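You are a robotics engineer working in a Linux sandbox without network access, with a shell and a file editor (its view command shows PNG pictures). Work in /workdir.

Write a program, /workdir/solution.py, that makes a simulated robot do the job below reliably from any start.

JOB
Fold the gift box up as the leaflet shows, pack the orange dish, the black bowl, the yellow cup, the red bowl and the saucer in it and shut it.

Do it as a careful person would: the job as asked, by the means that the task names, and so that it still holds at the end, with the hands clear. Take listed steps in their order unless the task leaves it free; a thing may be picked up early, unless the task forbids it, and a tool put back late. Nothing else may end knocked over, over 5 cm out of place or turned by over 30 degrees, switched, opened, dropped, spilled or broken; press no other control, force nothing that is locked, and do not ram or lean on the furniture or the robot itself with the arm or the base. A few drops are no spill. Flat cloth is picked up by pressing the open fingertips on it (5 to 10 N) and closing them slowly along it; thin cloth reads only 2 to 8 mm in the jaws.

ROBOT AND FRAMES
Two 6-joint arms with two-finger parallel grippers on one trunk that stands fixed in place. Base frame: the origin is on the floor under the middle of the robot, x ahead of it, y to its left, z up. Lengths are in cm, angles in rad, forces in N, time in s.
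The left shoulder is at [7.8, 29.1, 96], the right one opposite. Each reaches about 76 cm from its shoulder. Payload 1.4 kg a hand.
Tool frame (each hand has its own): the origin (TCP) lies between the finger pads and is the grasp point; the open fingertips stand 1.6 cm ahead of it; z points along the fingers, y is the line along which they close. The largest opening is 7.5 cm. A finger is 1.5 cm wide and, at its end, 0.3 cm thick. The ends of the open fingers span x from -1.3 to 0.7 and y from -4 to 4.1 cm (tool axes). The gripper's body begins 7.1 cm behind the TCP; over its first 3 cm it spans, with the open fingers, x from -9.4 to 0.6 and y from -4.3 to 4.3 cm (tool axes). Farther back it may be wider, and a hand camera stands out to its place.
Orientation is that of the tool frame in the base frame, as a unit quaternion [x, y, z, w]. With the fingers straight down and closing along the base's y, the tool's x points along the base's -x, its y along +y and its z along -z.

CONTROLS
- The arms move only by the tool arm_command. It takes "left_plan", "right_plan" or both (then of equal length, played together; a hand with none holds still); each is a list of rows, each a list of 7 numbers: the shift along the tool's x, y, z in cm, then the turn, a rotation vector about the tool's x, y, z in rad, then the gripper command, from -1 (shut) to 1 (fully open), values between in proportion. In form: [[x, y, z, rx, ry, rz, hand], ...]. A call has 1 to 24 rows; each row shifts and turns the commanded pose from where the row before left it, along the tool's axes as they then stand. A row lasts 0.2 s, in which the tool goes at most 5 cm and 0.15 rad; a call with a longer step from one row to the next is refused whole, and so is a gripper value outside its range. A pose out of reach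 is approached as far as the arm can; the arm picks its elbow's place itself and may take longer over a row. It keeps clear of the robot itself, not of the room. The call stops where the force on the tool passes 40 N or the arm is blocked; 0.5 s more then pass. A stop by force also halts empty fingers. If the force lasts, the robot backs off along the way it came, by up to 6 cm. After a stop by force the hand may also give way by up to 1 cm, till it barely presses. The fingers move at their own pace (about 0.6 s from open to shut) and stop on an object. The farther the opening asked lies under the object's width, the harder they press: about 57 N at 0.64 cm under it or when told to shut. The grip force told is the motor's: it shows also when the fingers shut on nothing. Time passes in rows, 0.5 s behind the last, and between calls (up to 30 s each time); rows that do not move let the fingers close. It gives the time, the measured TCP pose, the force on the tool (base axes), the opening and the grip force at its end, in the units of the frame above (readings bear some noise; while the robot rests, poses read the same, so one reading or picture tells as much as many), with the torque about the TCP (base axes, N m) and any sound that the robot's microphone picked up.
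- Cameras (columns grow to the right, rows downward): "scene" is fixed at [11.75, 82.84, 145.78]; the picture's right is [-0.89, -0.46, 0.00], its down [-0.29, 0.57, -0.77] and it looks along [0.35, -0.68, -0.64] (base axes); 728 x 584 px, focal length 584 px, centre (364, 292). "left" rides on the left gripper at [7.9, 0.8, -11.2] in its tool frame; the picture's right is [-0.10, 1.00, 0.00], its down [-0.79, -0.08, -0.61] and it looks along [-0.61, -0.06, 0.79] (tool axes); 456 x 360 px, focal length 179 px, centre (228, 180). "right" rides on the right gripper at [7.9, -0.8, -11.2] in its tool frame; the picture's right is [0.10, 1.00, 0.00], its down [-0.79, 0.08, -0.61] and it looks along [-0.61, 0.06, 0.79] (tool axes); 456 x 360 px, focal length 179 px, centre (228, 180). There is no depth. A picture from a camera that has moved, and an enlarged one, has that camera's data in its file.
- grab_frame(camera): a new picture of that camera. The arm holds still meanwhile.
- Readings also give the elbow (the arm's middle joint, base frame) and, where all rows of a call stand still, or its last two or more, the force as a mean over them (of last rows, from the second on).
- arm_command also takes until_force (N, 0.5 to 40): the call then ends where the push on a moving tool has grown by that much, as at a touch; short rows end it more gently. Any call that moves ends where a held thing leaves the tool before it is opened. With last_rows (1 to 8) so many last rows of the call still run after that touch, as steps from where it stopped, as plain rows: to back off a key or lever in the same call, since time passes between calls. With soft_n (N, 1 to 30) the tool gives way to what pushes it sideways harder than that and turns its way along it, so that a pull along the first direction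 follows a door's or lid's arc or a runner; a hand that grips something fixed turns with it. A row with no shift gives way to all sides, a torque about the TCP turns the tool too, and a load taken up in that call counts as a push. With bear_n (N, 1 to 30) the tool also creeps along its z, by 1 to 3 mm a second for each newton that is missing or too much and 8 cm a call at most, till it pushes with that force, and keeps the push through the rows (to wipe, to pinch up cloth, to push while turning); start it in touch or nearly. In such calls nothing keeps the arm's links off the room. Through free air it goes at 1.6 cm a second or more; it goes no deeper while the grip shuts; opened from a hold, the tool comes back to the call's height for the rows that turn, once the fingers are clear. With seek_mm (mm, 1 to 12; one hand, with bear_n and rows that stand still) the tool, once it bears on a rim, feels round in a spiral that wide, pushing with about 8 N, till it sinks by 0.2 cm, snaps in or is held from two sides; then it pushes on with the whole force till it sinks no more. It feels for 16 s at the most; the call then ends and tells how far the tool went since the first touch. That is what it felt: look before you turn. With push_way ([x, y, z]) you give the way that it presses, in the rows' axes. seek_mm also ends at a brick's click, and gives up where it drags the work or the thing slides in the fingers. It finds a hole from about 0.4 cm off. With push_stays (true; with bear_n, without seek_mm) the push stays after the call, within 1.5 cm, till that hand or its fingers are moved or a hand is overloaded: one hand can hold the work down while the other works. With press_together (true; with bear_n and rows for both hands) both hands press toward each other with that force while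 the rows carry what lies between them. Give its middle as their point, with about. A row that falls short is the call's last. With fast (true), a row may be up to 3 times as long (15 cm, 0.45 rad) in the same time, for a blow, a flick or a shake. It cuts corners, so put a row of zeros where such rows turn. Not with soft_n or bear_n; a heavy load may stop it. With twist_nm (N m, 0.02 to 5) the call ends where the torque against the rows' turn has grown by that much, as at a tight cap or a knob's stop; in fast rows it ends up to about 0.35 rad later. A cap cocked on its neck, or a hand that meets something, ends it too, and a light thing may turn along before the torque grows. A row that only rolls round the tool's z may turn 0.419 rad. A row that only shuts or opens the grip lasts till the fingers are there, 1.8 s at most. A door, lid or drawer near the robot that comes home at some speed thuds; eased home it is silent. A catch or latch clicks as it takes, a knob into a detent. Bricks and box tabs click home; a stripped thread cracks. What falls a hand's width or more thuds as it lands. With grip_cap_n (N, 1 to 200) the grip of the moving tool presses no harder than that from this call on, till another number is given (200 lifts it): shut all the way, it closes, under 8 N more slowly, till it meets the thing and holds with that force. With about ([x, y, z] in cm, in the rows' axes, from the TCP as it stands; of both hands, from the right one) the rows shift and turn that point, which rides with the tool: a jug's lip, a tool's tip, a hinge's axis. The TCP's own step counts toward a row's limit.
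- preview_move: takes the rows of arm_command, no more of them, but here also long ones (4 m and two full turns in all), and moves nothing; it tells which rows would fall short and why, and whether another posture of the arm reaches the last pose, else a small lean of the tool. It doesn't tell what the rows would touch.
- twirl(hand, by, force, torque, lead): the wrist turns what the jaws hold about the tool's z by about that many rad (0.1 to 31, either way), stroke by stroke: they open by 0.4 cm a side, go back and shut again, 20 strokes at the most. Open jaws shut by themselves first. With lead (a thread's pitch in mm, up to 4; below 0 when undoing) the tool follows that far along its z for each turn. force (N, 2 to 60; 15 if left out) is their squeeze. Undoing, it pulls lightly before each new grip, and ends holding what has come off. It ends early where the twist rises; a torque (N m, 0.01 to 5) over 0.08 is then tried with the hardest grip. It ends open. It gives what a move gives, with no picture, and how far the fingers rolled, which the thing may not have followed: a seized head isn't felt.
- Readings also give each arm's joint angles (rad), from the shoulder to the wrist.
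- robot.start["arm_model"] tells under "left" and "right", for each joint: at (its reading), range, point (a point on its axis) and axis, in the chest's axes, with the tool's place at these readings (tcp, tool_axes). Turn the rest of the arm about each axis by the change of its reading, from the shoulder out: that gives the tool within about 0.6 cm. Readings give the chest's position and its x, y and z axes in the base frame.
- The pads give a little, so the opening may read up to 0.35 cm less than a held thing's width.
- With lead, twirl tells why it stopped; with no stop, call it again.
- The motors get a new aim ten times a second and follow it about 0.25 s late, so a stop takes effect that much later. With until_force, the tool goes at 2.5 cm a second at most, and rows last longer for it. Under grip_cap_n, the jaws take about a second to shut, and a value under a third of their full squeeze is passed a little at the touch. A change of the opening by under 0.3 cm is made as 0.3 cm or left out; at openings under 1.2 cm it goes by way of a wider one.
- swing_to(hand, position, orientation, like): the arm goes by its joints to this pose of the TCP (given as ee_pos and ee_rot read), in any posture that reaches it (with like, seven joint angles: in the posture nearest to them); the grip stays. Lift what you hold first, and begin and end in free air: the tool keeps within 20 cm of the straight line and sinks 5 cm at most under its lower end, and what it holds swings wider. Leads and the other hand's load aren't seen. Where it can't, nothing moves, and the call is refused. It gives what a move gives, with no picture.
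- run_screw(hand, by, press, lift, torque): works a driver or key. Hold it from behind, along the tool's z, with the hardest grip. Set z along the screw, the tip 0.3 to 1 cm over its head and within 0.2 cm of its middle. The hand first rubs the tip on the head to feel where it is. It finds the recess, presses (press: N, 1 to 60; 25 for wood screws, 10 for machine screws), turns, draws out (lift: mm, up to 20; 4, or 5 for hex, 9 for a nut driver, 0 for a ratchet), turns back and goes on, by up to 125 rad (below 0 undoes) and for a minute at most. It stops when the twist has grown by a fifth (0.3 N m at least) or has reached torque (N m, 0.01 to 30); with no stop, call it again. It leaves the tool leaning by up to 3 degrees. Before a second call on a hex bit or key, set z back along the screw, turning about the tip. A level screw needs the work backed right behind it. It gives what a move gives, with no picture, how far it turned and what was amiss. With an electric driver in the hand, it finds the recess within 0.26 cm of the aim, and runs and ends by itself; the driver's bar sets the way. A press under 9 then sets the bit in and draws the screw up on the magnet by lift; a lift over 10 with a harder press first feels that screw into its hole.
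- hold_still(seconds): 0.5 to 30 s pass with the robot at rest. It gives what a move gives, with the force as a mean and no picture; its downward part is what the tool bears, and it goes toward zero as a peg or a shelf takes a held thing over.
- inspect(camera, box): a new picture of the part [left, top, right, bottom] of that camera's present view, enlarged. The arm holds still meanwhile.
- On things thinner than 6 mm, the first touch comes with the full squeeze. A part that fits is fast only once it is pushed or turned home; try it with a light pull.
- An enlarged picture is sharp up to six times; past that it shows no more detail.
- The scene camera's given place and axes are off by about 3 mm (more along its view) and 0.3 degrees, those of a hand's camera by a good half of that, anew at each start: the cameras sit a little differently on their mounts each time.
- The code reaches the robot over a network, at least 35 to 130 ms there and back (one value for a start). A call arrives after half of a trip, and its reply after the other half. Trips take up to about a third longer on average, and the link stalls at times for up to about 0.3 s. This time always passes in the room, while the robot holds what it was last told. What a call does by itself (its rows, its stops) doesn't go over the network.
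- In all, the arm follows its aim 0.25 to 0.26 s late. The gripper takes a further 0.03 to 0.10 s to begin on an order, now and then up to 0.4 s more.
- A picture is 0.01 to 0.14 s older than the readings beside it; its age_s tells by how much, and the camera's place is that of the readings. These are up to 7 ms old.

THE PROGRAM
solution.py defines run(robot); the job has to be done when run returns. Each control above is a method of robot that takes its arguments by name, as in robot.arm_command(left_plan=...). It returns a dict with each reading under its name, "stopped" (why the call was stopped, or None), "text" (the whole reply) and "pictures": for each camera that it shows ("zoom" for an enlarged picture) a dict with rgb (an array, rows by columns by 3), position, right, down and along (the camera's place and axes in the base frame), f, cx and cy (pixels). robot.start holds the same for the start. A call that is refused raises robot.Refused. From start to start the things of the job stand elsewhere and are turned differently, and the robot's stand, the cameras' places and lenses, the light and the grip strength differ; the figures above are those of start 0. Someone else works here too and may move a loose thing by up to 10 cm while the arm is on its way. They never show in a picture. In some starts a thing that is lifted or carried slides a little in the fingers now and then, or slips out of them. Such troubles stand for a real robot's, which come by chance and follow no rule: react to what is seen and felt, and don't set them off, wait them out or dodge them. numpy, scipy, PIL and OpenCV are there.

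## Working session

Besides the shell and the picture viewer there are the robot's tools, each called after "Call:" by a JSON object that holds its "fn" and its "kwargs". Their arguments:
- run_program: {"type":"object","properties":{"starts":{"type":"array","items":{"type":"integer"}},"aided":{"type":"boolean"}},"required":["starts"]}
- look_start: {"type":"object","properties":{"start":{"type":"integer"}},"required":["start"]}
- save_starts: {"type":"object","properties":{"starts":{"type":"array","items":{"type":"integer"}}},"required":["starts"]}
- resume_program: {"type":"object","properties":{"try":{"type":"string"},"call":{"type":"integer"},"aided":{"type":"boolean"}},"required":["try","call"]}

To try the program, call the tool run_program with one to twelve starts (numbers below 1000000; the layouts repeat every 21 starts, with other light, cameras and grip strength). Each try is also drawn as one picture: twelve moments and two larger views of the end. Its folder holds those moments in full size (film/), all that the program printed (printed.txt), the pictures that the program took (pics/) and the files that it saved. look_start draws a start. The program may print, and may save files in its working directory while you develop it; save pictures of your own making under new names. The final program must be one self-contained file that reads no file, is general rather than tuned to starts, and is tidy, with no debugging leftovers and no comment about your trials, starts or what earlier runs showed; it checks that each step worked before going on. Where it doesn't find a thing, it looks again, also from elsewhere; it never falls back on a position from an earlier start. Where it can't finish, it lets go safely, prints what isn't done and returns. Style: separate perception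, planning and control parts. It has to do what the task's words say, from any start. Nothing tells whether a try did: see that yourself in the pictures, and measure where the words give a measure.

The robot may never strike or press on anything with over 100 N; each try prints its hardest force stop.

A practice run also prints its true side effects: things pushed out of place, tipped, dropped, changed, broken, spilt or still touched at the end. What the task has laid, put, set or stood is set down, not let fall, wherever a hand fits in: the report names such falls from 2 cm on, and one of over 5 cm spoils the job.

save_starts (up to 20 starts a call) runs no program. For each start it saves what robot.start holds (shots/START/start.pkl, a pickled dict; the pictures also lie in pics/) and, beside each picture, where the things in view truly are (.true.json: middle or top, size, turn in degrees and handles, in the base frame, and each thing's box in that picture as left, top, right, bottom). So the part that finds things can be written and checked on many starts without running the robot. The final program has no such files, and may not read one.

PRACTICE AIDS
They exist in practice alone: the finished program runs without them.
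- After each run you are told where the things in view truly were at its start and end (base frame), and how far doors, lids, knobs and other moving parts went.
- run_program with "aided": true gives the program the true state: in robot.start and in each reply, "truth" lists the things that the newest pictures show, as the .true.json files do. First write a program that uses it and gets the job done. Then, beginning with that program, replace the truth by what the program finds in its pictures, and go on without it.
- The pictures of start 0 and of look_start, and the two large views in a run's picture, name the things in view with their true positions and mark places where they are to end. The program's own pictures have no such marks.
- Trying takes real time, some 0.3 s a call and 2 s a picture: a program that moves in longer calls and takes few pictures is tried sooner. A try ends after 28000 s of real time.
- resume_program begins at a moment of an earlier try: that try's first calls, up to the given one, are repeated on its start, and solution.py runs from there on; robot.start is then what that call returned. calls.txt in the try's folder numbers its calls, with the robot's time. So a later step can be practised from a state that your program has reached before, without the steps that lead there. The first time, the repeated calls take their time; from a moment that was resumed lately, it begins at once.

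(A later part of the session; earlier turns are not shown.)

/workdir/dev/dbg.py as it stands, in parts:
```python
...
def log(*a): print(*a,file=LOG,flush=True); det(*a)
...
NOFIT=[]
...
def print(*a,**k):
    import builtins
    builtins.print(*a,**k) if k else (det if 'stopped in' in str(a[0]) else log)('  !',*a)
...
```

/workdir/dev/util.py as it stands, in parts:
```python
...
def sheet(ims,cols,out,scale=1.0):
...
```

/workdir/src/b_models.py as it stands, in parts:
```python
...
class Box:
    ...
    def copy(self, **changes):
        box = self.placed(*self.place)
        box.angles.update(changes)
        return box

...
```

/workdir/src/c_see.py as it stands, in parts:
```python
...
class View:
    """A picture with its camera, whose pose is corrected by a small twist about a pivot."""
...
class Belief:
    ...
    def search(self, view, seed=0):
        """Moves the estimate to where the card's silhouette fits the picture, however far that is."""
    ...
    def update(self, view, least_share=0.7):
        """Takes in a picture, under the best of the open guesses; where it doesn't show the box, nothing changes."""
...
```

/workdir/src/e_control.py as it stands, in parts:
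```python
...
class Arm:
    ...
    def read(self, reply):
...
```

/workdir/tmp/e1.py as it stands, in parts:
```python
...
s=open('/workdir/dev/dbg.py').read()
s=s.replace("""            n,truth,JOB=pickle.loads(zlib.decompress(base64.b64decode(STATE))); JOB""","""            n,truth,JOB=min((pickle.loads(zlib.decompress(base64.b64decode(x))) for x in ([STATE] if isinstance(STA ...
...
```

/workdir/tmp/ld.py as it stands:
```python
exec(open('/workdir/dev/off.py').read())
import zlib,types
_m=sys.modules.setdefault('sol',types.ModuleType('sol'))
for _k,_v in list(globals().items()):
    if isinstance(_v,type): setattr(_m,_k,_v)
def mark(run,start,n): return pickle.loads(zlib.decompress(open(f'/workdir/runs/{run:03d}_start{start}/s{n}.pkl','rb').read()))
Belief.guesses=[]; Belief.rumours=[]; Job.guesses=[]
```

```bash
cd /workdir; grep -E 'Pack|Park|Shut' runs/087_start47/log.txt | tail -9; awk '/^## 6[0-9][0-9] (Pack|Park|Shut)/{p=1} p' runs/087_start47/detail.txt | sed -n '/Pack saucer/,$p' | cut -c1-200 | head -120
```

```text
20 Park saucer l(0.0,0.7) 33s 30,-4,22(e0.2)   at [52.7 42.8  0. ] want [53.7 42.6] true [52.2 42.   0.8] tilt 0 
553 Pack od r(2.4,-0.1) 44s 32,12,-6(e0.3)   at [ 3.5 -4.   0.3] want [ 3.7 -3.9] true [ 3.6 -4.5  1.2] tilt 0 
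573 Pack bb r(1.0,0.0) 35s 32,12,-6(e0.4)   at [-3.7 -4.   0.3] want [-3.7 -3.8] true [-3.6 -4.5  1.3] tilt 0 
592 Pack yc r(5.5,-0.1) 48s 32,12,-6(e0.3)   at [-3.5  4.5  0.3] want [-3.6  4.7] true [-3.4  4.2  1.4] tilt 0 
614 Pack rb l(3.9,-0.1) 49s 32,12,-6(e0.3)   at [3.3 4.7 0.3] want [3.8 5. ] true [3.4 4.6 1.3] tilt 0 
635 Pack saucer l(1.0,0.7) 42s 32,12,-6(e0.3)   at [-1.4 -1.1  0.3] want [-0.4  0.3] true [-1.1 -1.3  1.1] tilt 0 
657 Park saucer r(0.0,0.2) 44s 32,12,-6(e0.3)   at [ 17.4 -30.5   0. ] want [ 18.4 -30.2] true [ 17.7 -30.6   0.8] tilt 0 
676 Pack saucer r(1.6,0.2) 31s 32,12,-6(e0.4)   at [-0.5 -0.   0.3] want [-0.4  0.3] true [-0.4 -0.5  1.1] tilt 0 
695 Shut lid l(0.0,-1.0,0.0,-0.6) 69s 32,12,-6(e0.4) bw 87 lid 85/85 flap 73/92  nofit[702, 703]
## 635 Pack saucer l(1.0,0.7) None
 638 spot saucer 0.98 [61.4 55.1 74. ] ([61.8, 54.9, 74.8], 0)
 642 spot saucer 0.85 [61.7 55.4 74. ] ([61.8, 54.9, 74.8], 0)
   643 l at [24.8 46.2  1.1] goal [24.9 46.4  1.4] drot [-0.  1. -0.] F [ 0.  0. -4.] o 7.48 0.0  4.8 0.12 W6
 644 spot saucer 0.34 [63.1 55.8 73.7] ([61.8, 54.9, 74.8], 0)
   645 l at [25.9 46.8  0.9] goal [26.3 46.9  1.2] drot [-1.  1.  1.] F [ 2.  1. -2.] o 7.48 0.2  0.7 0.00 W10
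   646 l at [26.5 47.   1.2] goal [26.3 46.9  1.2] drot [-0. -0. -0.] F [-0. -0. -0.] o 4.82 18.4  1.2 0.02 W2
 650 look hand sh0.81/88/9 32,12,-6(e0.3) bw 38 flap 73 nw 100 Fw 98
   654 l at [-0.2  0.5  1.8] goal [-0.4  0.3  1.8] drot [-0. -1.  0.] F [-1. -1. -2.] o 4.82 17.3  1.6 0.05 W5
   655 l at [-0.2  0.6  2.1] goal [-0.2  0.5  1.8] drot [-1.  0.  0.] F [-0. -1.  1.] o 6.12 0.1  0.3 0.01 W4
 657 spot saucer 0.98 [30.4 11.1 74.3] ([30.7, 10.9, 75.1], 0)
635 Pack saucer l(1.0,0.7) 42s 32,12,-6(e0.3)   at [-1.4 -1.1  0.3] want [-0.4  0.3] true [-1.1 -1.3  1.1] tilt 0 
## 657 Park saucer r(0.0,0.2) None
 661 spot saucer 1.00 [30.3 11.5 74.3] ([30.7, 10.9, 75.1], 0)
 664 spot saucer 0.98 [30.1 11.7 74.3] ([30.7, 10.9, 75.1], 0)
   665 r at [-1.6 -0.7  1.5] goal [-1.8 -0.5  1.3] drot [ 0. -1.  0.] F [-0. -0. -1.] o 6.66 0.1  2.7 0.05 W8
 666 spot saucer 1.00 [30.  11.8 74.3] ([30.7, 10.9, 75.1], 0)
   667 r at [-1.8 -0.9  1.7] goal [-1.9 -0.4  1.8] drot [-1.  0.  0.] F [-0.  0.  2.] o 6.68 0.1  0.8 0.02 W5
   668 r at [-1.7 -0.5  1.7] goal [-1.9 -0.4  1.8] drot [ 0. -0.  0.] F [-0. -0.  2.] o 5.28 19.4  0.7 0.01 W6
   673 r at [ 18.  -30.3   1.2] goal [ 18.4 -30.2   1.5] drot [-0.  1.  0.] F [ 0. -0. -3.] o 5.28 19.6  1.6 0.03 W5
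   674 r at [ 17.9 -30.4   0.9] goal [ 18.  -30.3   1.2] drot [-0.  1. -0.] F [ 0.  0. -2.] o 6.88 0.0  0.5 0.02 W4
 676 spot saucer 1.00 [ 46.  -20.1  74. ] ([46.3, -20.3, 74.8], 0)
657 Park saucer r(0.0,0.2) 44s 32,12,-6(e0.3)   at [ 17.4 -30.5   0. ] want [ 18.4 -30.2] true [ 17.7 -30.6   0.8] tilt 0 
## 676 Pack saucer r(1.6,0.2) None
 678 spot saucer 1.00 [ 46.  -20.1  74. ] ([46.3, -20.3, 74.8], 0)
 680 spot saucer 0.98 [ 46.  -20.1  74. ] ([46.3, -20.3, 74.8], 0)
   681 r at [ 16.9 -30.5   0.9] goal [ 17.4 -30.4   1.3] drot [-0.  1.  0.] F [ 0. -0. -2.] o 7.48 0.0  1.6 0.03 W6
 682 spot saucer 0.97 [ 46.5 -20.1  73.7] ([46.3, -20.3, 74.8], 0)
   683 r at [ 17.9 -30.5   1.5] goal [ 17.9 -30.4   1.2] drot [ 0.  0. -0.] F [ 1.  0. -3.] o 7.48 0.1  0.9 0.02 W2
   684 r at [ 18.  -30.4   1.3] goal [ 17.9 -30.4   1.2] drot [-0. -0.  0.] F [ 0.  0. -1.] o 5.28 19.1  1.0 0.01 W3
  687 RESYNC r [  2. -19.  32. -14.  -6.   1.]
 688 look hand sh0.90/52/3 32,12,-6(e0.4) bw 38 flap 73 nw 100 Fw 98
   692 r at [-0.6  0.4  1.9] goal [-0.4  0.3  1.8] drot [0. 0. 0.] F [ 0. -0. -3.] o 5.28 19.1  2.5 0.05 W4
   693 r at [-0.6  0.2  2. ] goal [-0.6  0.4  1.9] drot [-1.  0. -0.] F [ 0.  1. -3.] o 6.08 0.0  0.5 0.01 W3
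 695 spot saucer 1.00 [31.4 12.1 74.3] ([31.5, 11.6, 75.1], 0)
676 Pack saucer r(1.6,0.2) 31s 32,12,-6(e0.4)   at [-0.5 -0.   0.3] want [-0.4  0.3] true [-0.4 -0.5  1.1] tilt 0 
## 695 Shut lid l(0.0,-1.0,0.0,-0.6) ((3.5, -8.33), array([0., 0., 0.]), 3.141592653589793)
 698 look hand sh0.90/86/2 32,12,-6(e0.3) bw 38 flap 73/75 nw 100 Fw 98
   700 r at [ 3.3 -8.4  3.4] goal [ 3.5 -8.3  3.4] drot [-0.  0. -0.] F [ 0.  0. -8.] o 0.88 50.0  3.4 0.06 W13
 702 NOFIT hand sh0.65/82/2 32,12,-6(e0.4) bw 38 flap 73/75 nw 100 Fw 98/100
 703 NOFIT scene sh0.81/21/0 32,12,-6(e0.4) bw 38 flap 73/75 nw 100 Fw 98/100
 704 look hand sh0.80/45/0 32,12,-6(e0.4) bw 38 flap 73/75 nw 100 Fw 98/100
   708 l at [ 0.2  2.3 17.4] goal [-0.   2.8 16.9] drot [-1. -0. -0.] F [-0. -0. -1.] o 0.0 9.4  1.0 0.03 W4
   709 r at [ 3.7 -8.8  3.4] goal [ 3.5 -8.8  3.5] drot [-0. -0. -0.] F [-0. -1. -2.] o 2.14 2.1  2.8 0.08 W5
   710 l at [ 0.2 -1.2  9.9] goal [-0.  -1.2  9.7] drot [-1. -0. -0.] F [-0. -1. -3.] o 0.0 9.4  1.2 0.04 W3
   711 l at [ 0.1 -0.9  9.5] goal [-0.  -1.2  9.7] drot [0. 0. 0.] F [-0. -1. -3.] o 0.0 9.6  1.3 0.05 W2
   712 r at [ 3.5 -8.9  3.1] goal [ 3.5 -8.8  3.5] drot [-0.  0.  0.] F [-0.  0. -2.] o 1.72 0.0  1.3 0.04 W6
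   713 l at [ 0.  -1.1  8.9] goal [-0.  -1.5  9. ] drot [1. 0. 0.] F [ 0. -2. -5.] o 0.0 9.8  1.4 0.03 W3
   714 l at [ 0.  -1.3  8.4] goal [ 0.  -1.7  8.2] drot [1. 0. 0.] F [ 0. -3. -6.] o 0.0 9.3  1.6 0.03 W6
   715 l at [ 0.1 -1.5  7.4] goal [-0.  -1.9  7.4] drot [1. 0. 0.] F [-0. -3. -6.] o 0.0 9.7  1.4 0.03 W6
   716 l at [ 0.1 -1.5  7.4] goal [-0.  -1.9  7.4] drot [1. 0. 0.] F [-0. -2. -6.] o 0.0 9.2  0.6 0.03 W4
   717 r at [  3.7 -14.9   9.9] goal [  3.5 -15.2   9.8] drot [ 0. -0. -0.] F [-0. -1.  0.] o 2.52 0.1  0.7 0.01 W5
   718 l at [ 0.  -1.5  6.3] goal [ 0.  -2.2  5.5] drot [1. 0. 0.] F [  1.  -4. -10.] o 0.0 9.6  2.6 0.05 W14
   719 l at [ 0.  -1.6  6.3] goal [ 0.  -2.2  5.5] drot [1. 0. 0.] F [  1.  -4. -14.] o 0.0 9.3  3.7 0.09 W17
 723 look hand sh0.88/36/9 32,12,-6(e0.4) flap 73/92 nw 100 Fw 98/99
695 Shut lid l(0.0,-1.0,0.0,-0.6) 69s 32,12,-6(e0.4) bw 87 lid 85/85 flap 73/92  nofit[702, 703]
end 725 t1692 wall 2143
```

```bash
cd /workdir; cat dev/off.py | head -30; cat dev/util.py; grep -n "CAMERA" src/b_models.py; sed -n '/^class Dish/,/^class Leaflet/p' src/b_models.py; awk '/^## [0-9]+ Pack/{p=1} p' runs/087_start44/detail.txt | sed -n '/Pack bb/,/Pack yc/p' | cut -c1-170
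```

```text
exec(open('/workdir/dev/lib.py').read())
RAD=math.radians
def st(b,**k):
    for n,v in k.items():
        for name in NAMES:
            if (''.join(w[0] for w in name.split()) if ' ' in name else name)==n: b=b.folded(name,RAD(v))
    return b
def sty(w): return w and (w.hand,[x if isinstance(x,str) else round(float(x),2) for x in w.style if np.ndim(x)==0],w.holder and (np.round(w.holder.style[0],1),np.degrees(w.holder.style[1]).round(),round(D(w.holder.style[2]))))
def fmap(pl,op,b,places):
    best={h:np.full(len(places.rows),-9.) for h in HANDS}
    for w in pl.ways(op,b):
        m=pl.way_margin(w,places); ok=np.flatnonzero(m>np.maximum(0,best[w.hand]))
        if len(ok):
            sub=Places(places.rows[ok])
            for g in w.goals:
                for q in sub.postures(w.hand,g): m[ok]=np.minimum(m[ok],platform_margin(arm_balls(w.hand,q,g.opening)))
        best[w.hand]=np.maximum(best[w.hand],m)
    return best
XS=np.arange(32,55,3); YS=np.arange(12,-25,-4); YAWS=(-30,-15,0,15,30)
def showmaps(pl,ops):
    places=Places([(x,y,RAD(a)) for x in XS for a in YAWS for y in YS])
    maps=[]
    for op,b in ops:
        m=fmap(pl,op,b,places); maps.append((f'{type(op).__name__} {op.name} {D(op.peak):.0f}',m))
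    return maps
def pr(tag,l,r=None):
    print(tag)
    ch=np.where(l>.3,np.where(r>.3,'B','L'),np.where(r>.3,'R',np.where(np.maximum(l,r)>0,'+','.'))) if r is not None else l
    for x,row in zip(XS,ch.reshape(len(XS),len(YAWS),-1)): print(x,' '.join(''.join(c) for c in row))
import types,zlib
import json,glob,os,numpy as np,cv2
from PIL import Image
np.set_printoptions(precision=2, suppress=True, linewidth=200)
def last(): return sorted(glob.glob('/workdir/runs/*'))[-1]
def run(n): return glob.glob(f'/workdir/runs/{n:03d}_*')[0]
def load(path):
    c=json.load(open(path[:-4]+'.json'))
    c={k:(np.array(v) if isinstance(v,list) else v) for k,v in c.items()}
    c['rgb']=np.array(Image.open(path).convert('RGB'))
    return c
def proj(c,P):
    d=np.asarray(P,float)-c['position']
    z=d@c['along']
    return np.stack([c['cx']+c['f']*(d@c['right'])/z,c['cy']+c['f']*(d@c['down'])/z],-1)
def sheet(ims,cols,out,scale=1.0):
    ims=[Image.open(i).convert('RGB') if isinstance(i,str) else (Image.fromarray(i) if isinstance(i,np.ndarray) else i) for i in ims]
    w=int(max(i.width for i in ims)*scale);h=int(max(i.height for i in ims)*scale)
    W=Image.new('RGB',(w*cols,h*((len(ims)+cols-1)//cols)))
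    for k,im in enumerate(ims):
        s=min(w/im.width,h/im.height)
        W.paste(im.resize((int(im.width*s),int(im.height*s)),Image.LANCZOS),((k%cols)*w,(k//cols)*h))
    W.save(out)
17:CAMERA_PLACE = vec(7.9, 0, -11.2)
class Dish:
    """A round dish.  Its colour is log(R / G), log(B / G) and the log of its brightness over the table's."""

    def __init__(self, name, diameter, height, foot, colour, spread):
        self.name, self.radius, self.height = name, diameter / 2, height
        self.colour, self.spread = vec(*colour), vec(*spread)
        self.flare = math.atan2((diameter - foot) / 2, height)
        circle = arm_plane(np.arange(20) * math.pi / 10)[0]
        self.points = np.vstack([circle * self.radius + height * UP, circle * foot / 2,
                                 circle * (0.3 * diameter + 0.2 * foot) + height / 2 * UP])


DISHES = {dish.name: dish for dish in (
    Dish("orange dish", 5.0, 1.9, 3.2, (0.57, -0.5, -0.2), (0.14, 0.14, 0.35)),
    Dish("black bowl", 4.4, 2.0, 2.4, (0.08, -0.08, -0.95), (0.07, 0.07, 0.4)),
    Dish("yellow cup", 4.0, 2.2, 3.5, (0.29, -0.87, -0.35), (0.1, 0.25, 0.45)),
    Dish("red bowl", 4.8, 2.0, 2.8, (0.84, -0.18, -0.45), (0.2, 0.09, 0.35)),
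    Dish("saucer", 5.4, 1.6, 4.0, (0.08, -0.14, 0.46), (0.05, 0.05, 0.22)))}


class Leaflet:
## 538 Pack bb r(0.8,0.6) None
 540 spot black bowl 0.91 [ 63.3 -37.1  74. ] ([63.8, -36.8, 75.0], 0)
 544 spot black bowl 0.89 [ 63.6 -37.1  74. ] ([63.8, -36.8, 75.0], 0)
   545 r at [ 30.5 -28.7   0.7] goal [ 31.3 -28.8   1.4] drot [-1.  2.  0.] F [ 0.  0. -2.] o 6.96 0.1  3.1 0.06 W6
 546 spot black bowl 0.33 [ 65.8 -37.3  73.3] ([63.8, -36.8, 75.0], 0)
   547 r at [ 32.3 -28.4   0.7] goal [ 33.5 -28.6   1.2] drot [-0.  3.  0.] F [ 2. -0. -0.] o 6.96 0.1  0.8 0.03 W16
   548 r at [ 33.7 -28.5   1.2] goal [ 33.5 -28.6   1.2] drot [-0. -0.  0.] F [ 0.  0. -1.] o 0.0 38.6  0.7 0.01 W7
  ! pack the black bowl: the black bowl isn't in the hand
538 Pack bb r(0.8,0.6) 18s 38,-3,-10(e0.2)   at None want [3.7 4.8] true [ 30.4 -28.2   1. ] tilt 0 
 550 NOFIT hand sh0.00/0/0 38,-3,-10(e0.2) bw 37 flap 75/76 nw 95/98 ffe 95/90 fbe 83 Fw 96
 551 look scene sh0.89/205/1 38,-3,-10(e0.2) bw 37 flap 75/76 nw 96/98 ffe 95/90 fbe 83 Fw 96
 554 look hand sh0.80/84/1 38,-3,-10(e0.2) bw 37/38 flap 75 nfe 84/90 nw 96 ffe 95 fbe 83/85 Fw 96
## 554 Pack bb r(5.8,0.6) None
 556 spot black bowl 0.87 [ 62.2 -36.6  74. ] ([62.6, -36.4, 75.0], 0)
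 560 spot black bowl 0.90 [ 62.5 -36.4  74. ] ([62.6, -36.4, 75.0], 0)
   561 r at [ 29.6 -28.7   0.7] goal [ 30.1 -28.3   1.4] drot [-1.  1. -1.] F [-0.  0. -2.] o 7.04 0.1  3.1 0.07 W6
 562 spot black bowl 0.34 [ 64.4 -35.7  73.3] ([62.6, -36.4, 75.0], 0)
   563 r at [ 31.3 -27.6   1. ] goal [ 31.8 -27.2   1.2] drot [-0.  1. -0.] F [1. 0. 0.] o 7.04 0.1  0.8 0.01 W5
   564 r at [ 32.2 -27.3   1.4] goal [ 31.8 -27.2   1.2] drot [ 0. -1. -0.] F [-0. -0. -1.] o 2.64 0.0  0.9 0.02 W1
   565 r at [ 31.6 -27.5   1.1] goal [ 31.8 -27.2   1.2] drot [-0.  0. -0.] F [-0.  0.  1.] o 0.0 18.5  0.8 0.01 W10
  ! pack the black bowl: the black bowl isn't in the hand
554 Pack bb r(5.8,0.6) 19s 38,-3,-10(e0.2)   at None want [ 3.7 -3.8] true [ 28.8 -29.1   1. ] tilt 0 
 567 NOFIT hand sh0.00/0/0 38,-3,-10(e0.2) bw 37 flap 75/76 nw 96/98 ffe 95 fbe 83 Fw 96
 568 look scene sh0.90/207/0 38,-3,-10(e0.2) bw 37 flap 75/76 nw 96/98 ffe 95 fbe 83 Fw 96
 571 look hand sh0.83/86/1 38,-3,-10(e0.2) bw 37/38 flap 75 nfe 84/90 nw 96 ffe 96 fbe 83/85 Fw 96
## 571 Slide box r(3.1) None
 573 look hand sh0.81/102/1 38,-3,-10(e0.2) bw 37/38 flap 75 nfe 84/90 nw 96 ffe 96 fbe 83/85 Fw 96
   575 r at [-4.  -8.5  3.3] goal [-4.  -8.3  3.4] drot [-0. -0. -0.] F [ 0.  0. -1.] o 0.86 50.1  1.2 0.03 W6
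   576 r at [-3.1 -5.9  3.3] goal [-3.  -5.7  3.4] drot [ 0.  1. -1.] F [ 1.  1. -1.] o 0.86 50.1  1.1 0.02 W5
   577 r at [-3.  -5.7  3.3] goal [-2.8 -5.5  3.4] drot [ 0.  1. -0.] F [ 1.  1. -1.] o 0.86 50.0  1.1 0.02 W6
 579 look hand sh0.83/121/1 38,-0,0(e0.2) bw 37/37 flap 75 nfe 84/90 nw 96 ffe 95 fbe 83/85 Fw 96
571 Slide box r(3.1) 16s 38,-0,0(e0.2)  want [38.  0.  0.] yaw/0.0 
## 579 Pack bb r(1.3,0.4) None
 581 spot black bowl 0.68 [ 60.6 -37.2  74. ] ([60.9, -37.0, 75.0], 0)
 585 spot black bowl 0.78 [ 60.8 -37.4  74. ] ([60.9, -37.0, 75.0], 0)
   586 r at [ 21.9 -37.4   0.7] goal [ 22.7 -37.4   1.4] drot [-0.  2. -0.] F [-0.  0. -2.] o 6.96 0.0  2.6 0.05 W6
 587 spot black bowl 0.42 [ 62.2 -38.1  73.3] ([60.9, -37.0, 75.0], 0)
   588 r at [ 23.8 -37.8   1.3] goal [ 24.1 -38.1   1.2] drot [-0.  1.  0.] F [ 0. -0.  1.] o 6.96 0.1  1.0 0.01 W6
   589 r at [ 24.2 -38.1   1.3] goal [ 24.1 -38.1   1.2] drot [-0. -0. -0.] F [ 0.  0. -1.] o 0.8 0.0  0.7 0.01 W2
   590 r at [ 24.3 -37.9   1.2] goal [ 24.1 -38.1   1.2] drot [-0. -0.  0.] F [-0. -0.  0.] o 0.0 23.8  0.8 0.02 W3
  ! pack the black bowl: the black bowl isn't in the hand
579 Pack bb r(1.3,0.4) 18s 38,-0,0(e0.2)   at None want [ 3.7 -3.8] true [ 21.7 -36.1   1. ] tilt 0 
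 592 NOFIT hand sh0.00/0/0 38,-0,0(e0.2) bw 37 flap 75/76 nw 96/98 ffe 95 fbe 83 Fw 96/99
 593 look scene sh0.90/190/0 38,-0,-0(e0.3) bw 37 flap 75/76 nw 96/98 ffe 95 fbe 83 Fw 96/99
 596 look hand sh0.82/120/1 38,-0,-0(e0.3) bw 37/37 flap 75 nfe 84/90 nw 96 ffe 95 fbe 83/85 Fw 96
## 596 Pack bb r(2.1,-0.1) None
 599 spot black bowl 0.89 [ 59.  -36.3  74. ] ([59.4, -36.0, 75.0], 0)
 602 spot black bowl 0.88 [ 59.1 -36.2  74. ] ([59.4, -36.0, 75.0], 0)
   603 r at [ 20.5 -35.9   0.5] goal [ 21.2 -35.9   1.1] drot [-0.  2.  0.] F [ 0. -0. -2.] o 7.02 0.2  2.4 0.04 W7
 604 spot black bowl 0.96 [ 59.1 -36.8  73.3] ([59.4, -36.0, 75.0], 0)
   605 r at [ 20.7 -36.1   0.7] goal [ 21.2 -36.5   1.2] drot [ 1.  1. -0.] F [ 0. -0.  1.] o 7.04 0.0  0.4 0.01 W6
   606 r at [ 21.3 -36.5   1. ] goal [ 21.2 -36.5   1.2] drot [-0. -0.  0.] F [-0.  0.  0.] o 4.14 19.4  1.3 0.03 W5
 611 look hand sh0.67/30/2 38,-0,-0(e0.3) bw 37/37 flap 75 nfe 84/90 nw 96 ffe 95 fbe 83/85 Fw 96
   613 r at [ 3.2 -3.8  1.5] goal [ 3.7 -3.8  2.2] drot [ 0.  1. -0.] F [ 0. -0. -2.] o 4.16 19.0  1.3 0.03 W4
   614 r at [ 3.  -3.9  1. ] goal [ 3.2 -3.8  1.5] drot [-0.  0.  0.] F [-0.  0.  1.] o 5.14 0.1  0.8 0.02 W4
 616 spot black bowl 0.77 [41.3 -4.3 74.3] ([41.4, -4.1, 75.3], 0)
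596 Pack bb r(2.1,-0.1) 46s 38,-0,-0(e0.3)   at [ 3.3 -4.2  0.3] want [ 3.7 -3.8] true [ 3.4 -4.   1.3] tilt 0 
## 616 Pack yc r(0.8,0.0) None
```

```bash
cd /workdir; python3 - <<'E'
import sys; sys.path.insert(0,'dev')
from util import sheet
d='runs/087_start44/'
sheet([d+f'o{n:04d}.jpg' for n in (544,546,560,562,585,587)]+['runs/087_start47/o0642.jpg','runs/087_start47/o0644.jpg'],4,'tmp/a.png',0.5)
E
```

```text
(no output)
```

View /workdir/tmp/a.png

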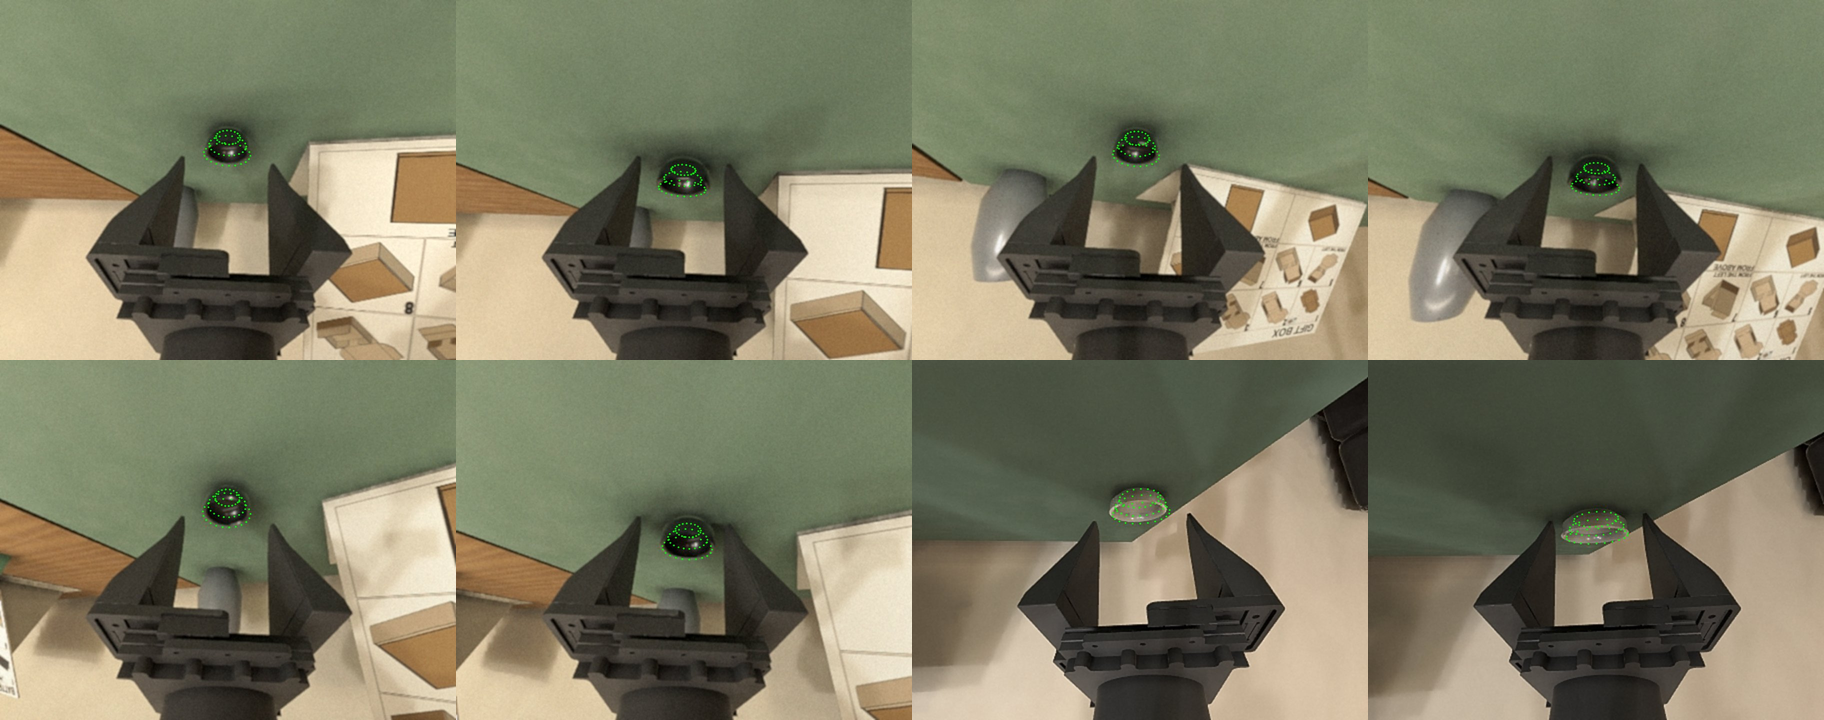

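```bash
cd /workdir; sed -n 10,30p src/a_head.py; sed -n 1,25p src/b_models.py; cat > tmp/ih.py <<'E'
exec(open('/workdir/tmp/ld.py').read())
import re
def loadv(f):
    (m0,c0),vd,png,fresh,m1,locked,cont=pickle.loads(zlib.decompress(open(f,'rb').read()))
    v=View.__new__(View); vars(v).update(vd); v.rgb=cv2.imdecode(png,1); v.log=np.log(cv2.GaussianBlur(v.rgb.astype(np.float32),(0,0),0.7)+6)
    return v,fresh,m0,m1
def cases(run):
    for d in sorted(glob.glob(f'/workdir/runs/{run:03d}_start*')):
        txt=open(d+'/detail.txt').read()
        for blk in txt.split('## ')[1:]:
            m=re.match(r'(\d+) Pack (\w+) ([lr])',blk)
            if not m: continue
            k=re.search(r'o ([\d.]+) [\d.]+  [\d.]+ [\d.]+ W\d+\n(?:.*RESYNC.*\n)* (\d+) (?:look|NOFIT) hand',blk)
            e=re.search(r'at \[(.*?)\] want \[(.*?)\] true \[(.*?)\]',blk.split(f'\n{m[1]} Pack')[-1])
            if not k or not e: continue
            hs=re.findall(r'[lr] at \[(.*?)\] goal',blk.split(f' {k[2]} ')[-1].split(f'\n{m[1]} Pack')[0])
            f=lambda s:np.array(s.split(),float)
            yield d,int(m[1]),m[3],float(k[1]),int(k[2]),f(e[1]),f(e[3]),f(hs[0]),re.match(r'.*',blk)[0]
E
cat > tmp/ih1.py <<'E'
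exec(open('/workdir/tmp/ih.py').read())
ims=[]
for d,n,h,o,k,at,true,hand,head in list(cases(87))[::3]:
    v,*_=loadv(f'{d}/v{k:04d}.pkl'); im=v.rgb[90:290,130:330].copy(); cv2.putText(im,f'{d[-2:]} {head[4:24]}',(2,12),0,0.4,(255,255,0)); ims.append(im)
v,*_=loadv('/workdir/runs/087_start47/v0650.pkl'); ims.append(v.rgb[90:290,130:330].copy())
sheet(ims,6,'/workdir/tmp/a.png',1.5)
E
python3 tmp/ih1.py
```

```text
from collections import Counter

import cv2
import numpy as np
from scipy.ndimage import uniform_filter
from scipy.spatial import ConvexHull, cKDTree
from scipy.spatial.transform import Rotation

TABLE = 74.0
UP = np.array([0.0, 0.0, 1.0])
HANDS = {"left": 1.0, "right": -1.0}
OTHER = {"left": "right", "right": "left"}
DEG = math.pi / 180
SQUARE = math.pi / 2


class Failed(Exception):
    """The job can't be finished."""


class Setback(Exception):

# ======================================================================================
# Models: the arm and the hand
# ======================================================================================

JOINT_LOW = vec(-2.583, -1.536, 0.39, -1.536, 0.035, -2.059)
JOINT_HIGH = vec(3.019, 2.059, 3.054, 1.536, 3.107, 2.059)
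JOINT_STIFFNESS = vec(80, 80, 80, 10, 10, 10)               # N m / rad
JOINT_SLACK = vec(4.0, 17.0, 6.0, 11.0, 8.5, 5.0) / 1000    # lag that friction causes
UPPER_ARM = 26.4
FOREARM = math.hypot(24.5, 6.0)
FOREARM_KINK = math.atan2(6.0, 24.5)
WRIST_LINK = 7.4
WRIST_TO_TCP = vec(4.4, 0, 16.63)
FULL_OPENING = 7.5
TIP = vec(0.15, 0, 1.6)                                     # between the fingertips, tool frame
CAMERA_PLACE = vec(7.9, 0, -11.2)
CLEAR_SIGHT = vec(-0.38, 0, 0.92)                           # from the camera, past the fingertips


def arm_base(hand):
    return vec(6, 30 * HANDS[hand], 96)


def arm_plane(heading):
```

View /workdir/tmp/a.png

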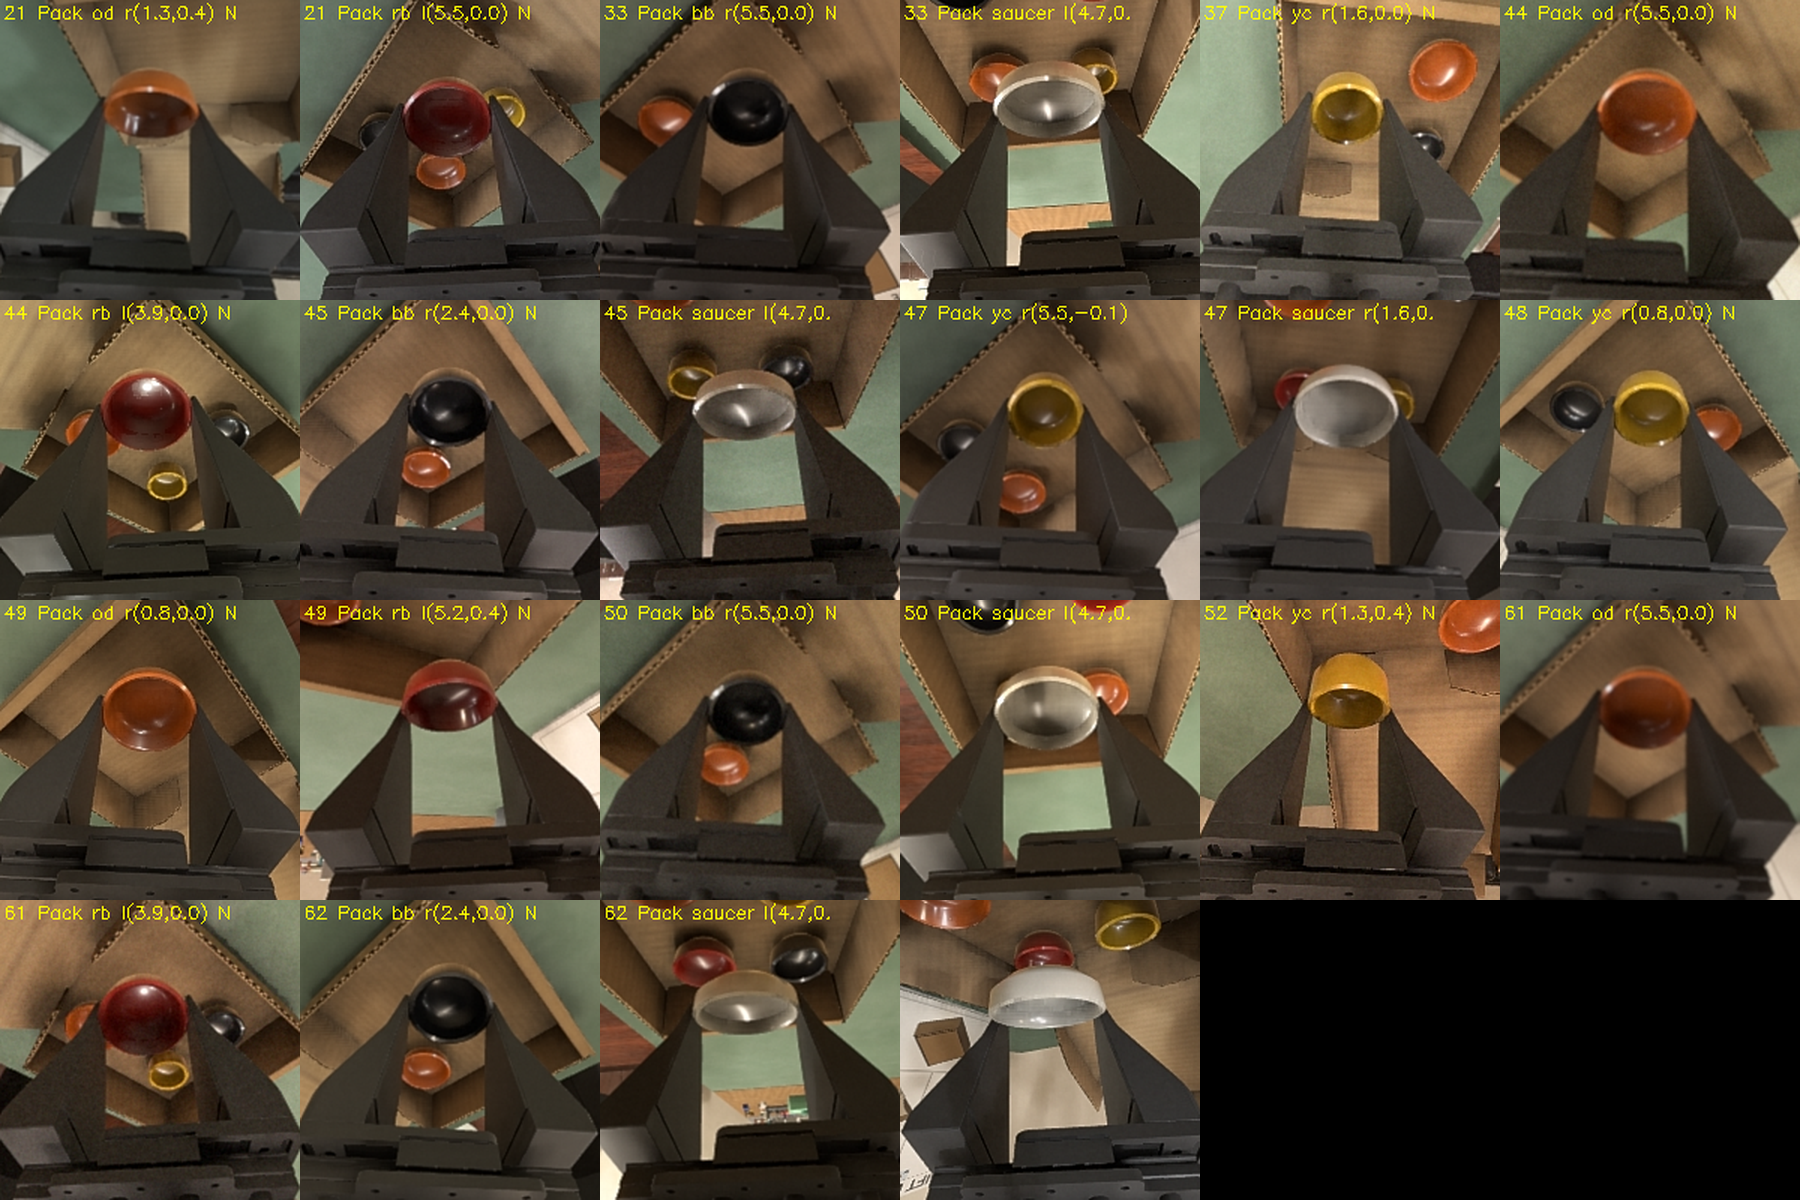

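```bash
cd /workdir; cat > tmp/ih2.py <<'E'
import glob,re,numpy as np,sys
f=lambda s:np.array(s.split(),float)
rows=[]
for run in map(int,sys.argv[1:]):
  for d in sorted(glob.glob(f'/workdir/runs/{run:03d}_start*')):
    try: txt=open(d+'/detail.txt').read()
    except: continue
    for blk in txt.split('## ')[1:]:
        m=re.match(r'(\d+) Pack (\w+) ([lr])\(([-\d.]+),([-\d.]+)',blk)
        if not m: continue
        k=re.search(r'o ([\d.]+) [\d.]+  [\d.]+ [\d.]+ W\d+\n(?:.*RESYNC.*\n)* (\d+) (?:look|NOFIT) hand',blk)
        e=re.search(r'want \[(.*?)\] true \[(.*?)\] tilt (\S+)',blk.split(f'\n{m[1]} Pack')[-1])
        sp=re.findall(r'spot [a-z ]+ ([-\d.]+) \[(.*?)\] (?:\(\[(.*?)\])?',blk)
        if not k or not e or len(sp)<3: continue
        err=np.linalg.norm(f(e[2])[:2]-f(e[1]))
        rows.append((err,d[-11:],m[1],m[2],m[5],k[1],[s[0] for s in sp[:3]],np.linalg.norm(f(sp[2][1])[:2]-f(sp[1][1])[:2]).round(1),f(sp[2][1])[2],e[3]))
rows.sort(reverse=True)
print(len(rows),np.percentile([r[0] for r in rows],[50,75,90,95]))
for r in rows[:22]: print(round(r[0],1),*r[1:])
from collections import defaultdict
o=defaultdict(list)
for r in rows: o[r[3]].append(float(r[5]))
for k,v in o.items(): print(k,np.percentile(v,[0,5,25,50,75,100]).round(2))
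for lean in ('-0.1','0.0','0.2','0.4','0.6','0.7'):
    s=[r for r in rows if r[4]==lean]
    if s: print(lean,len(s),'err',np.percentile([r[0] for r in s],[50,90]).round(1),'felt score',np.percentile([float(r[6][2]) for r in s],[10,50]).round(2),'jump',np.percentile([r[7] for r in s],[50,90]).round(1))
E
python3 tmp/ih2.py 83 84 85 86 87
```

```text
110 [0.56568542 0.80622577 1.28256236 1.40196179]
1.9 087_start45 643 bb 0.0 4.2 ['0.92', '0.94', '0.94'] 0.3 73.7 0
1.7 087_start47 635 saucer 0.7 4.82 ['0.98', '0.85', '0.34'] 1.5 73.7 0
1.7 086_start39 563 yc 0.6 4.09 ['0.89', '0.78', '0.68'] 0.5 73.9 0
1.6 087_start45 664 yc 0.0 3.83 ['0.95', '0.97', '0.89'] 0.5 73.7 0
1.5 087_start48 598 bb 0.4 4.17 ['0.61', '0.71', '0.40'] 1.0 73.7 0
1.4 087_start52 754 yc 0.4 3.74 ['0.90', '0.89', '0.77'] 0.4 73.7 0
1.4 087_start61 651 saucer 0.7 5.15 ['0.81', '0.47', '0.46'] 1.0 73.8 0
1.4 086_start34 612 saucer 0.7 5.13 ['0.76', '0.54', '0.51'] 0.3 74.0 0
1.3 087_start45 621 od 0.0 4.9 ['0.93', '0.93', '0.92'] 0.4 73.7 0
1.3 087_start49 765 yc 0.7 3.89 ['0.78', '0.73', '0.56'] 0.7 73.8 0
1.3 086_start39 532 bb 0.0 4.27 ['0.97', '0.97', '0.92'] 0.2 73.8 0
1.3 087_start33 640 saucer 0.4 5.12 ['0.96', '0.97', '0.92'] 0.7 73.9 0
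1.3 086_start25 541 bb 0.4 4.37 ['0.63', '0.77', '0.41'] 0.9 73.8 0
1.1 087_start49 785 rb 0.4 4.64 ['0.89', '0.89', '0.96'] 0.7 73.8 0
1.1 087_start62 635 yc 0.4 3.78 ['0.92', '0.90', '0.74'] 0.4 73.8 0
1.1 087_start48 577 od 0.0 4.88 ['0.92', '0.90', '0.89'] 0.1 73.9 0
1.1 087_start48 638 rb 0.4 4.67 ['0.95', '0.95', '0.93'] 0.4 73.9 0
1.0 086_start30 640 saucer 0.2 5.28 ['0.97', '0.93', '0.97'] 0.7 73.4 0
1.0 087_start62 656 rb 0.6 4.62 ['0.98', '0.97', '0.98'] 0.8 73.7 0
0.9 087_start44 616 yc 0.0 3.76 ['0.93', '0.97', '0.98'] 0.6 73.5 0
0.9 087_start44 655 saucer 0.0 5.28 ['1.00', '0.96', '0.99'] 0.3 73.7 0
0.9 086_start25 605 saucer 0.4 5.21 ['0.96', '0.90', '0.70'] 0.4 73.9 0
bb [4.14 4.17 4.22 4.26 4.28 4.37]
saucer [4.82 5.12 5.15 5.2  5.28 5.29]
yc [3.74 3.76 3.82 3.85 3.89 4.09]
od [4.76 4.76 4.78 4.82 4.88 4.92]
rb [4.56 4.56 4.6  4.65 4.68 4.77]
-0.1 12 err [0.5 0.7] felt score [0.82 0.94] jump [0.2 0.7]
0.0 64 err [0.5 0.9] felt score [0.89 0.94] jump [0.2 0.3]
0.2 11 err [0.4 0.8] felt score [0.97 0.98] jump [0.3 0.5]
0.4 12 err [1.1 1.4] felt score [0.43 0.84] jump [0.6 0.9]
0.6 4 err [0.7 1.5] felt score [0.7  0.82] jump [0.6 1. ]
0.7 7 err [1.3 1.5] felt score [0.41 0.56] jump [0.9 1.3]
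```

```bash
cd /workdir; cat > tmp/ih3.py <<'E'
import glob,re,numpy as np,sys
np.set_printoptions(precision=2, suppress=True, linewidth=200)
f=lambda s:np.array(s.replace(',',' ').split(),float)
rows=[]
for run in map(int,sys.argv[1:]):
  for d in sorted(glob.glob(f'/workdir/runs/{run:03d}_start*')):
    if d.endswith('45'): continue
    try: txt=open(d+'/detail.txt').read()
    except: continue
    for blk in txt.split('## ')[1:]:
        m=re.match(r'(\d+) Pack (\w+) ([lr])\(([-\d.]+),([-\d.]+)',blk)
        if not m: continue
        k=re.search(r'o ([\d.]+) [\d.]+  [\d.]+ [\d.]+ W\d+\n(?:.*RESYNC.*\n)* (\d+) (?:look|NOFIT) hand',blk)
        e=re.search(r'at \[(.*?)\] want \[(.*?)\] true \[(.*?)\] tilt (\S+)',blk.split(f'\n{m[1]} Pack')[-1])
        sp=re.findall(r'spot [a-z ]+ ([-\d.]+) \[(.*?)\] (?:\(\[(.*?)\])?',blk)
        if not k or not e or len(sp)<3: continue
        hs=re.findall(r'[lr] at \[(.*?)\] goal \[(.*?)\]',blk)
        hd=float(m[4]); h=np.array([np.cos(hd),np.sin(hd)]); p=np.array([-h[1],h[0]])
        hand=f(hs[-2][0])[:2]; want=f(e[2]); true=f(e[3])[:2]; at=f(e[1])[:2]
        grip=f(hs[-3][0])-f(hs[-3][1])
        rows.append((float(m[5]),(true-want)@h,(true-want)@p,(hand-want)@h,(true-hand)@h,(at-true)@h,np.linalg.norm(f(sp[2][1])[:2]-f(sp[1][1])[:2]),f(sp[2][1])[2]-74,float(sp[2][0]),grip[2],f(hs[-2][0])[2]-f(hs[-2][1])[2]))
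R=np.array(rows)
print('lean | err along, across | hand along | in-hand along | seen-true | jump | level | score | grip dz | set dz')
for lo,hi in((-1,0.1),(0.1,0.3),(0.3,0.5),(0.5,1)):
    s=R[(R[:,0]>lo)&(R[:,0]<hi)]; print(len(s),'mean',s.mean(0)); print('   sd  ',s.std(0))
print(R[R[:,0]>0.3])
E
python3 tmp/ih3.py 83 84 85 86 87
```

```text
lean | err along, across | hand along | in-hand along | seen-true | jump | level | score | grip dz | set dz
72 mean [-0.02 -0.01 -0.07  0.1  -0.11 -0.    0.22 -0.14  0.93  0.04  0.03]
   sd   [0.04 0.41 0.38 0.17 0.38 0.26 0.16 0.22 0.05 0.15 0.27]
11 mean [ 0.2  -0.2  -0.01  0.07 -0.27  0.06  0.3  -0.05  0.97  0.   -0.02]
   sd   [0.   0.4  0.34 0.17 0.33 0.24 0.19 0.26 0.03 0.13 0.29]
10 mean [ 0.4  -0.93 -0.12 -0.01 -0.91  0.25  0.6  -0.21  0.79  0.15  0.09]
   sd   [0.   0.37 0.31 0.14 0.39 0.39 0.19 0.08 0.17 0.11 0.14]
11 mean [ 0.66 -0.92 -0.17 -0.06 -0.86  0.19  0.76 -0.16  0.65 -0.05  0.06]
   sd   [0.05 0.53 0.3  0.17 0.57 0.27 0.39 0.17 0.18 0.15 0.18]
[[ 0.7  -0.58  0.17  0.   -0.58  0.11  1.08 -0.2   0.6  -0.2  -0.1 ]
 [ 0.4  -0.9  -0.01 -0.1  -0.8   0.4   0.41 -0.1   0.7   0.2   0.2 ]
 [ 0.6  -0.01 -0.32  0.06 -0.07  0.1   0.1   0.    0.75 -0.1   0.1 ]
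 [ 0.7  -1.4   0.    0.1  -1.5   0.6   0.3   0.    0.51 -0.1   0.  ]
 [ 0.4  -0.63  0.03 -0.15 -0.48  0.14  0.71 -0.3   0.97  0.   -0.1 ]
 [ 0.6  -1.5  -0.7  -0.3  -1.2   0.6   0.51 -0.1   0.68  0.2   0.4 ]
 [ 0.4  -0.22  0.04  0.14 -0.36  0.18  0.54 -0.3   0.9   0.2   0.1 ]
 [ 0.7  -0.5  -0.2  -0.3  -0.2  -0.1   0.9  -0.3   0.56 -0.1  -0.1 ]
 [ 0.4  -0.99 -0.81 -0.1  -0.89 -0.21  0.71 -0.1   0.92  0.1   0.  ]
 [ 0.7  -1.72 -0.28  0.28 -2.    0.01  1.46 -0.3   0.34  0.    0.  ]
 [ 0.4  -1.46  0.01  0.05 -1.51  0.96  1.02 -0.3   0.4   0.2   0.2 ]
 [ 0.4  -0.96  0.46  0.24 -1.19  0.67  0.41 -0.1   0.93  0.3   0.4 ]
 [ 0.7  -1.2  -0.5  -0.3  -0.9   0.4   0.71 -0.2   0.56 -0.3  -0.2 ]
 [ 0.4  -1.12 -0.2   0.13 -1.25  0.18  0.71 -0.2   0.96  0.2   0.1 ]
 [ 0.4  -0.5  -0.31 -0.1  -0.4  -0.5   0.6  -0.2   0.62 -0.1  -0.1 ]
 [ 0.7  -0.4  -0.43 -0.03 -0.37 -0.25  0.4   0.2   0.81  0.    0.3 ]
 [ 0.4  -1.38 -0.28  0.   -1.38  0.26  0.45 -0.3   0.77  0.2   0.  ]
 [ 0.7  -1.4   0.   -0.1  -1.3   0.5   1.   -0.2   0.46 -0.2   0.  ]
 [ 0.4  -1.11 -0.1  -0.25 -0.87  0.36  0.4  -0.2   0.74  0.2   0.1 ]
 [ 0.6  -0.93  0.33 -0.01 -0.92  0.07  0.78 -0.3   0.98  0.2   0.3 ]
 [ 0.6  -0.5   0.09 -0.1  -0.4   0.1   1.14 -0.4   0.89  0.    0.  ]]
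```

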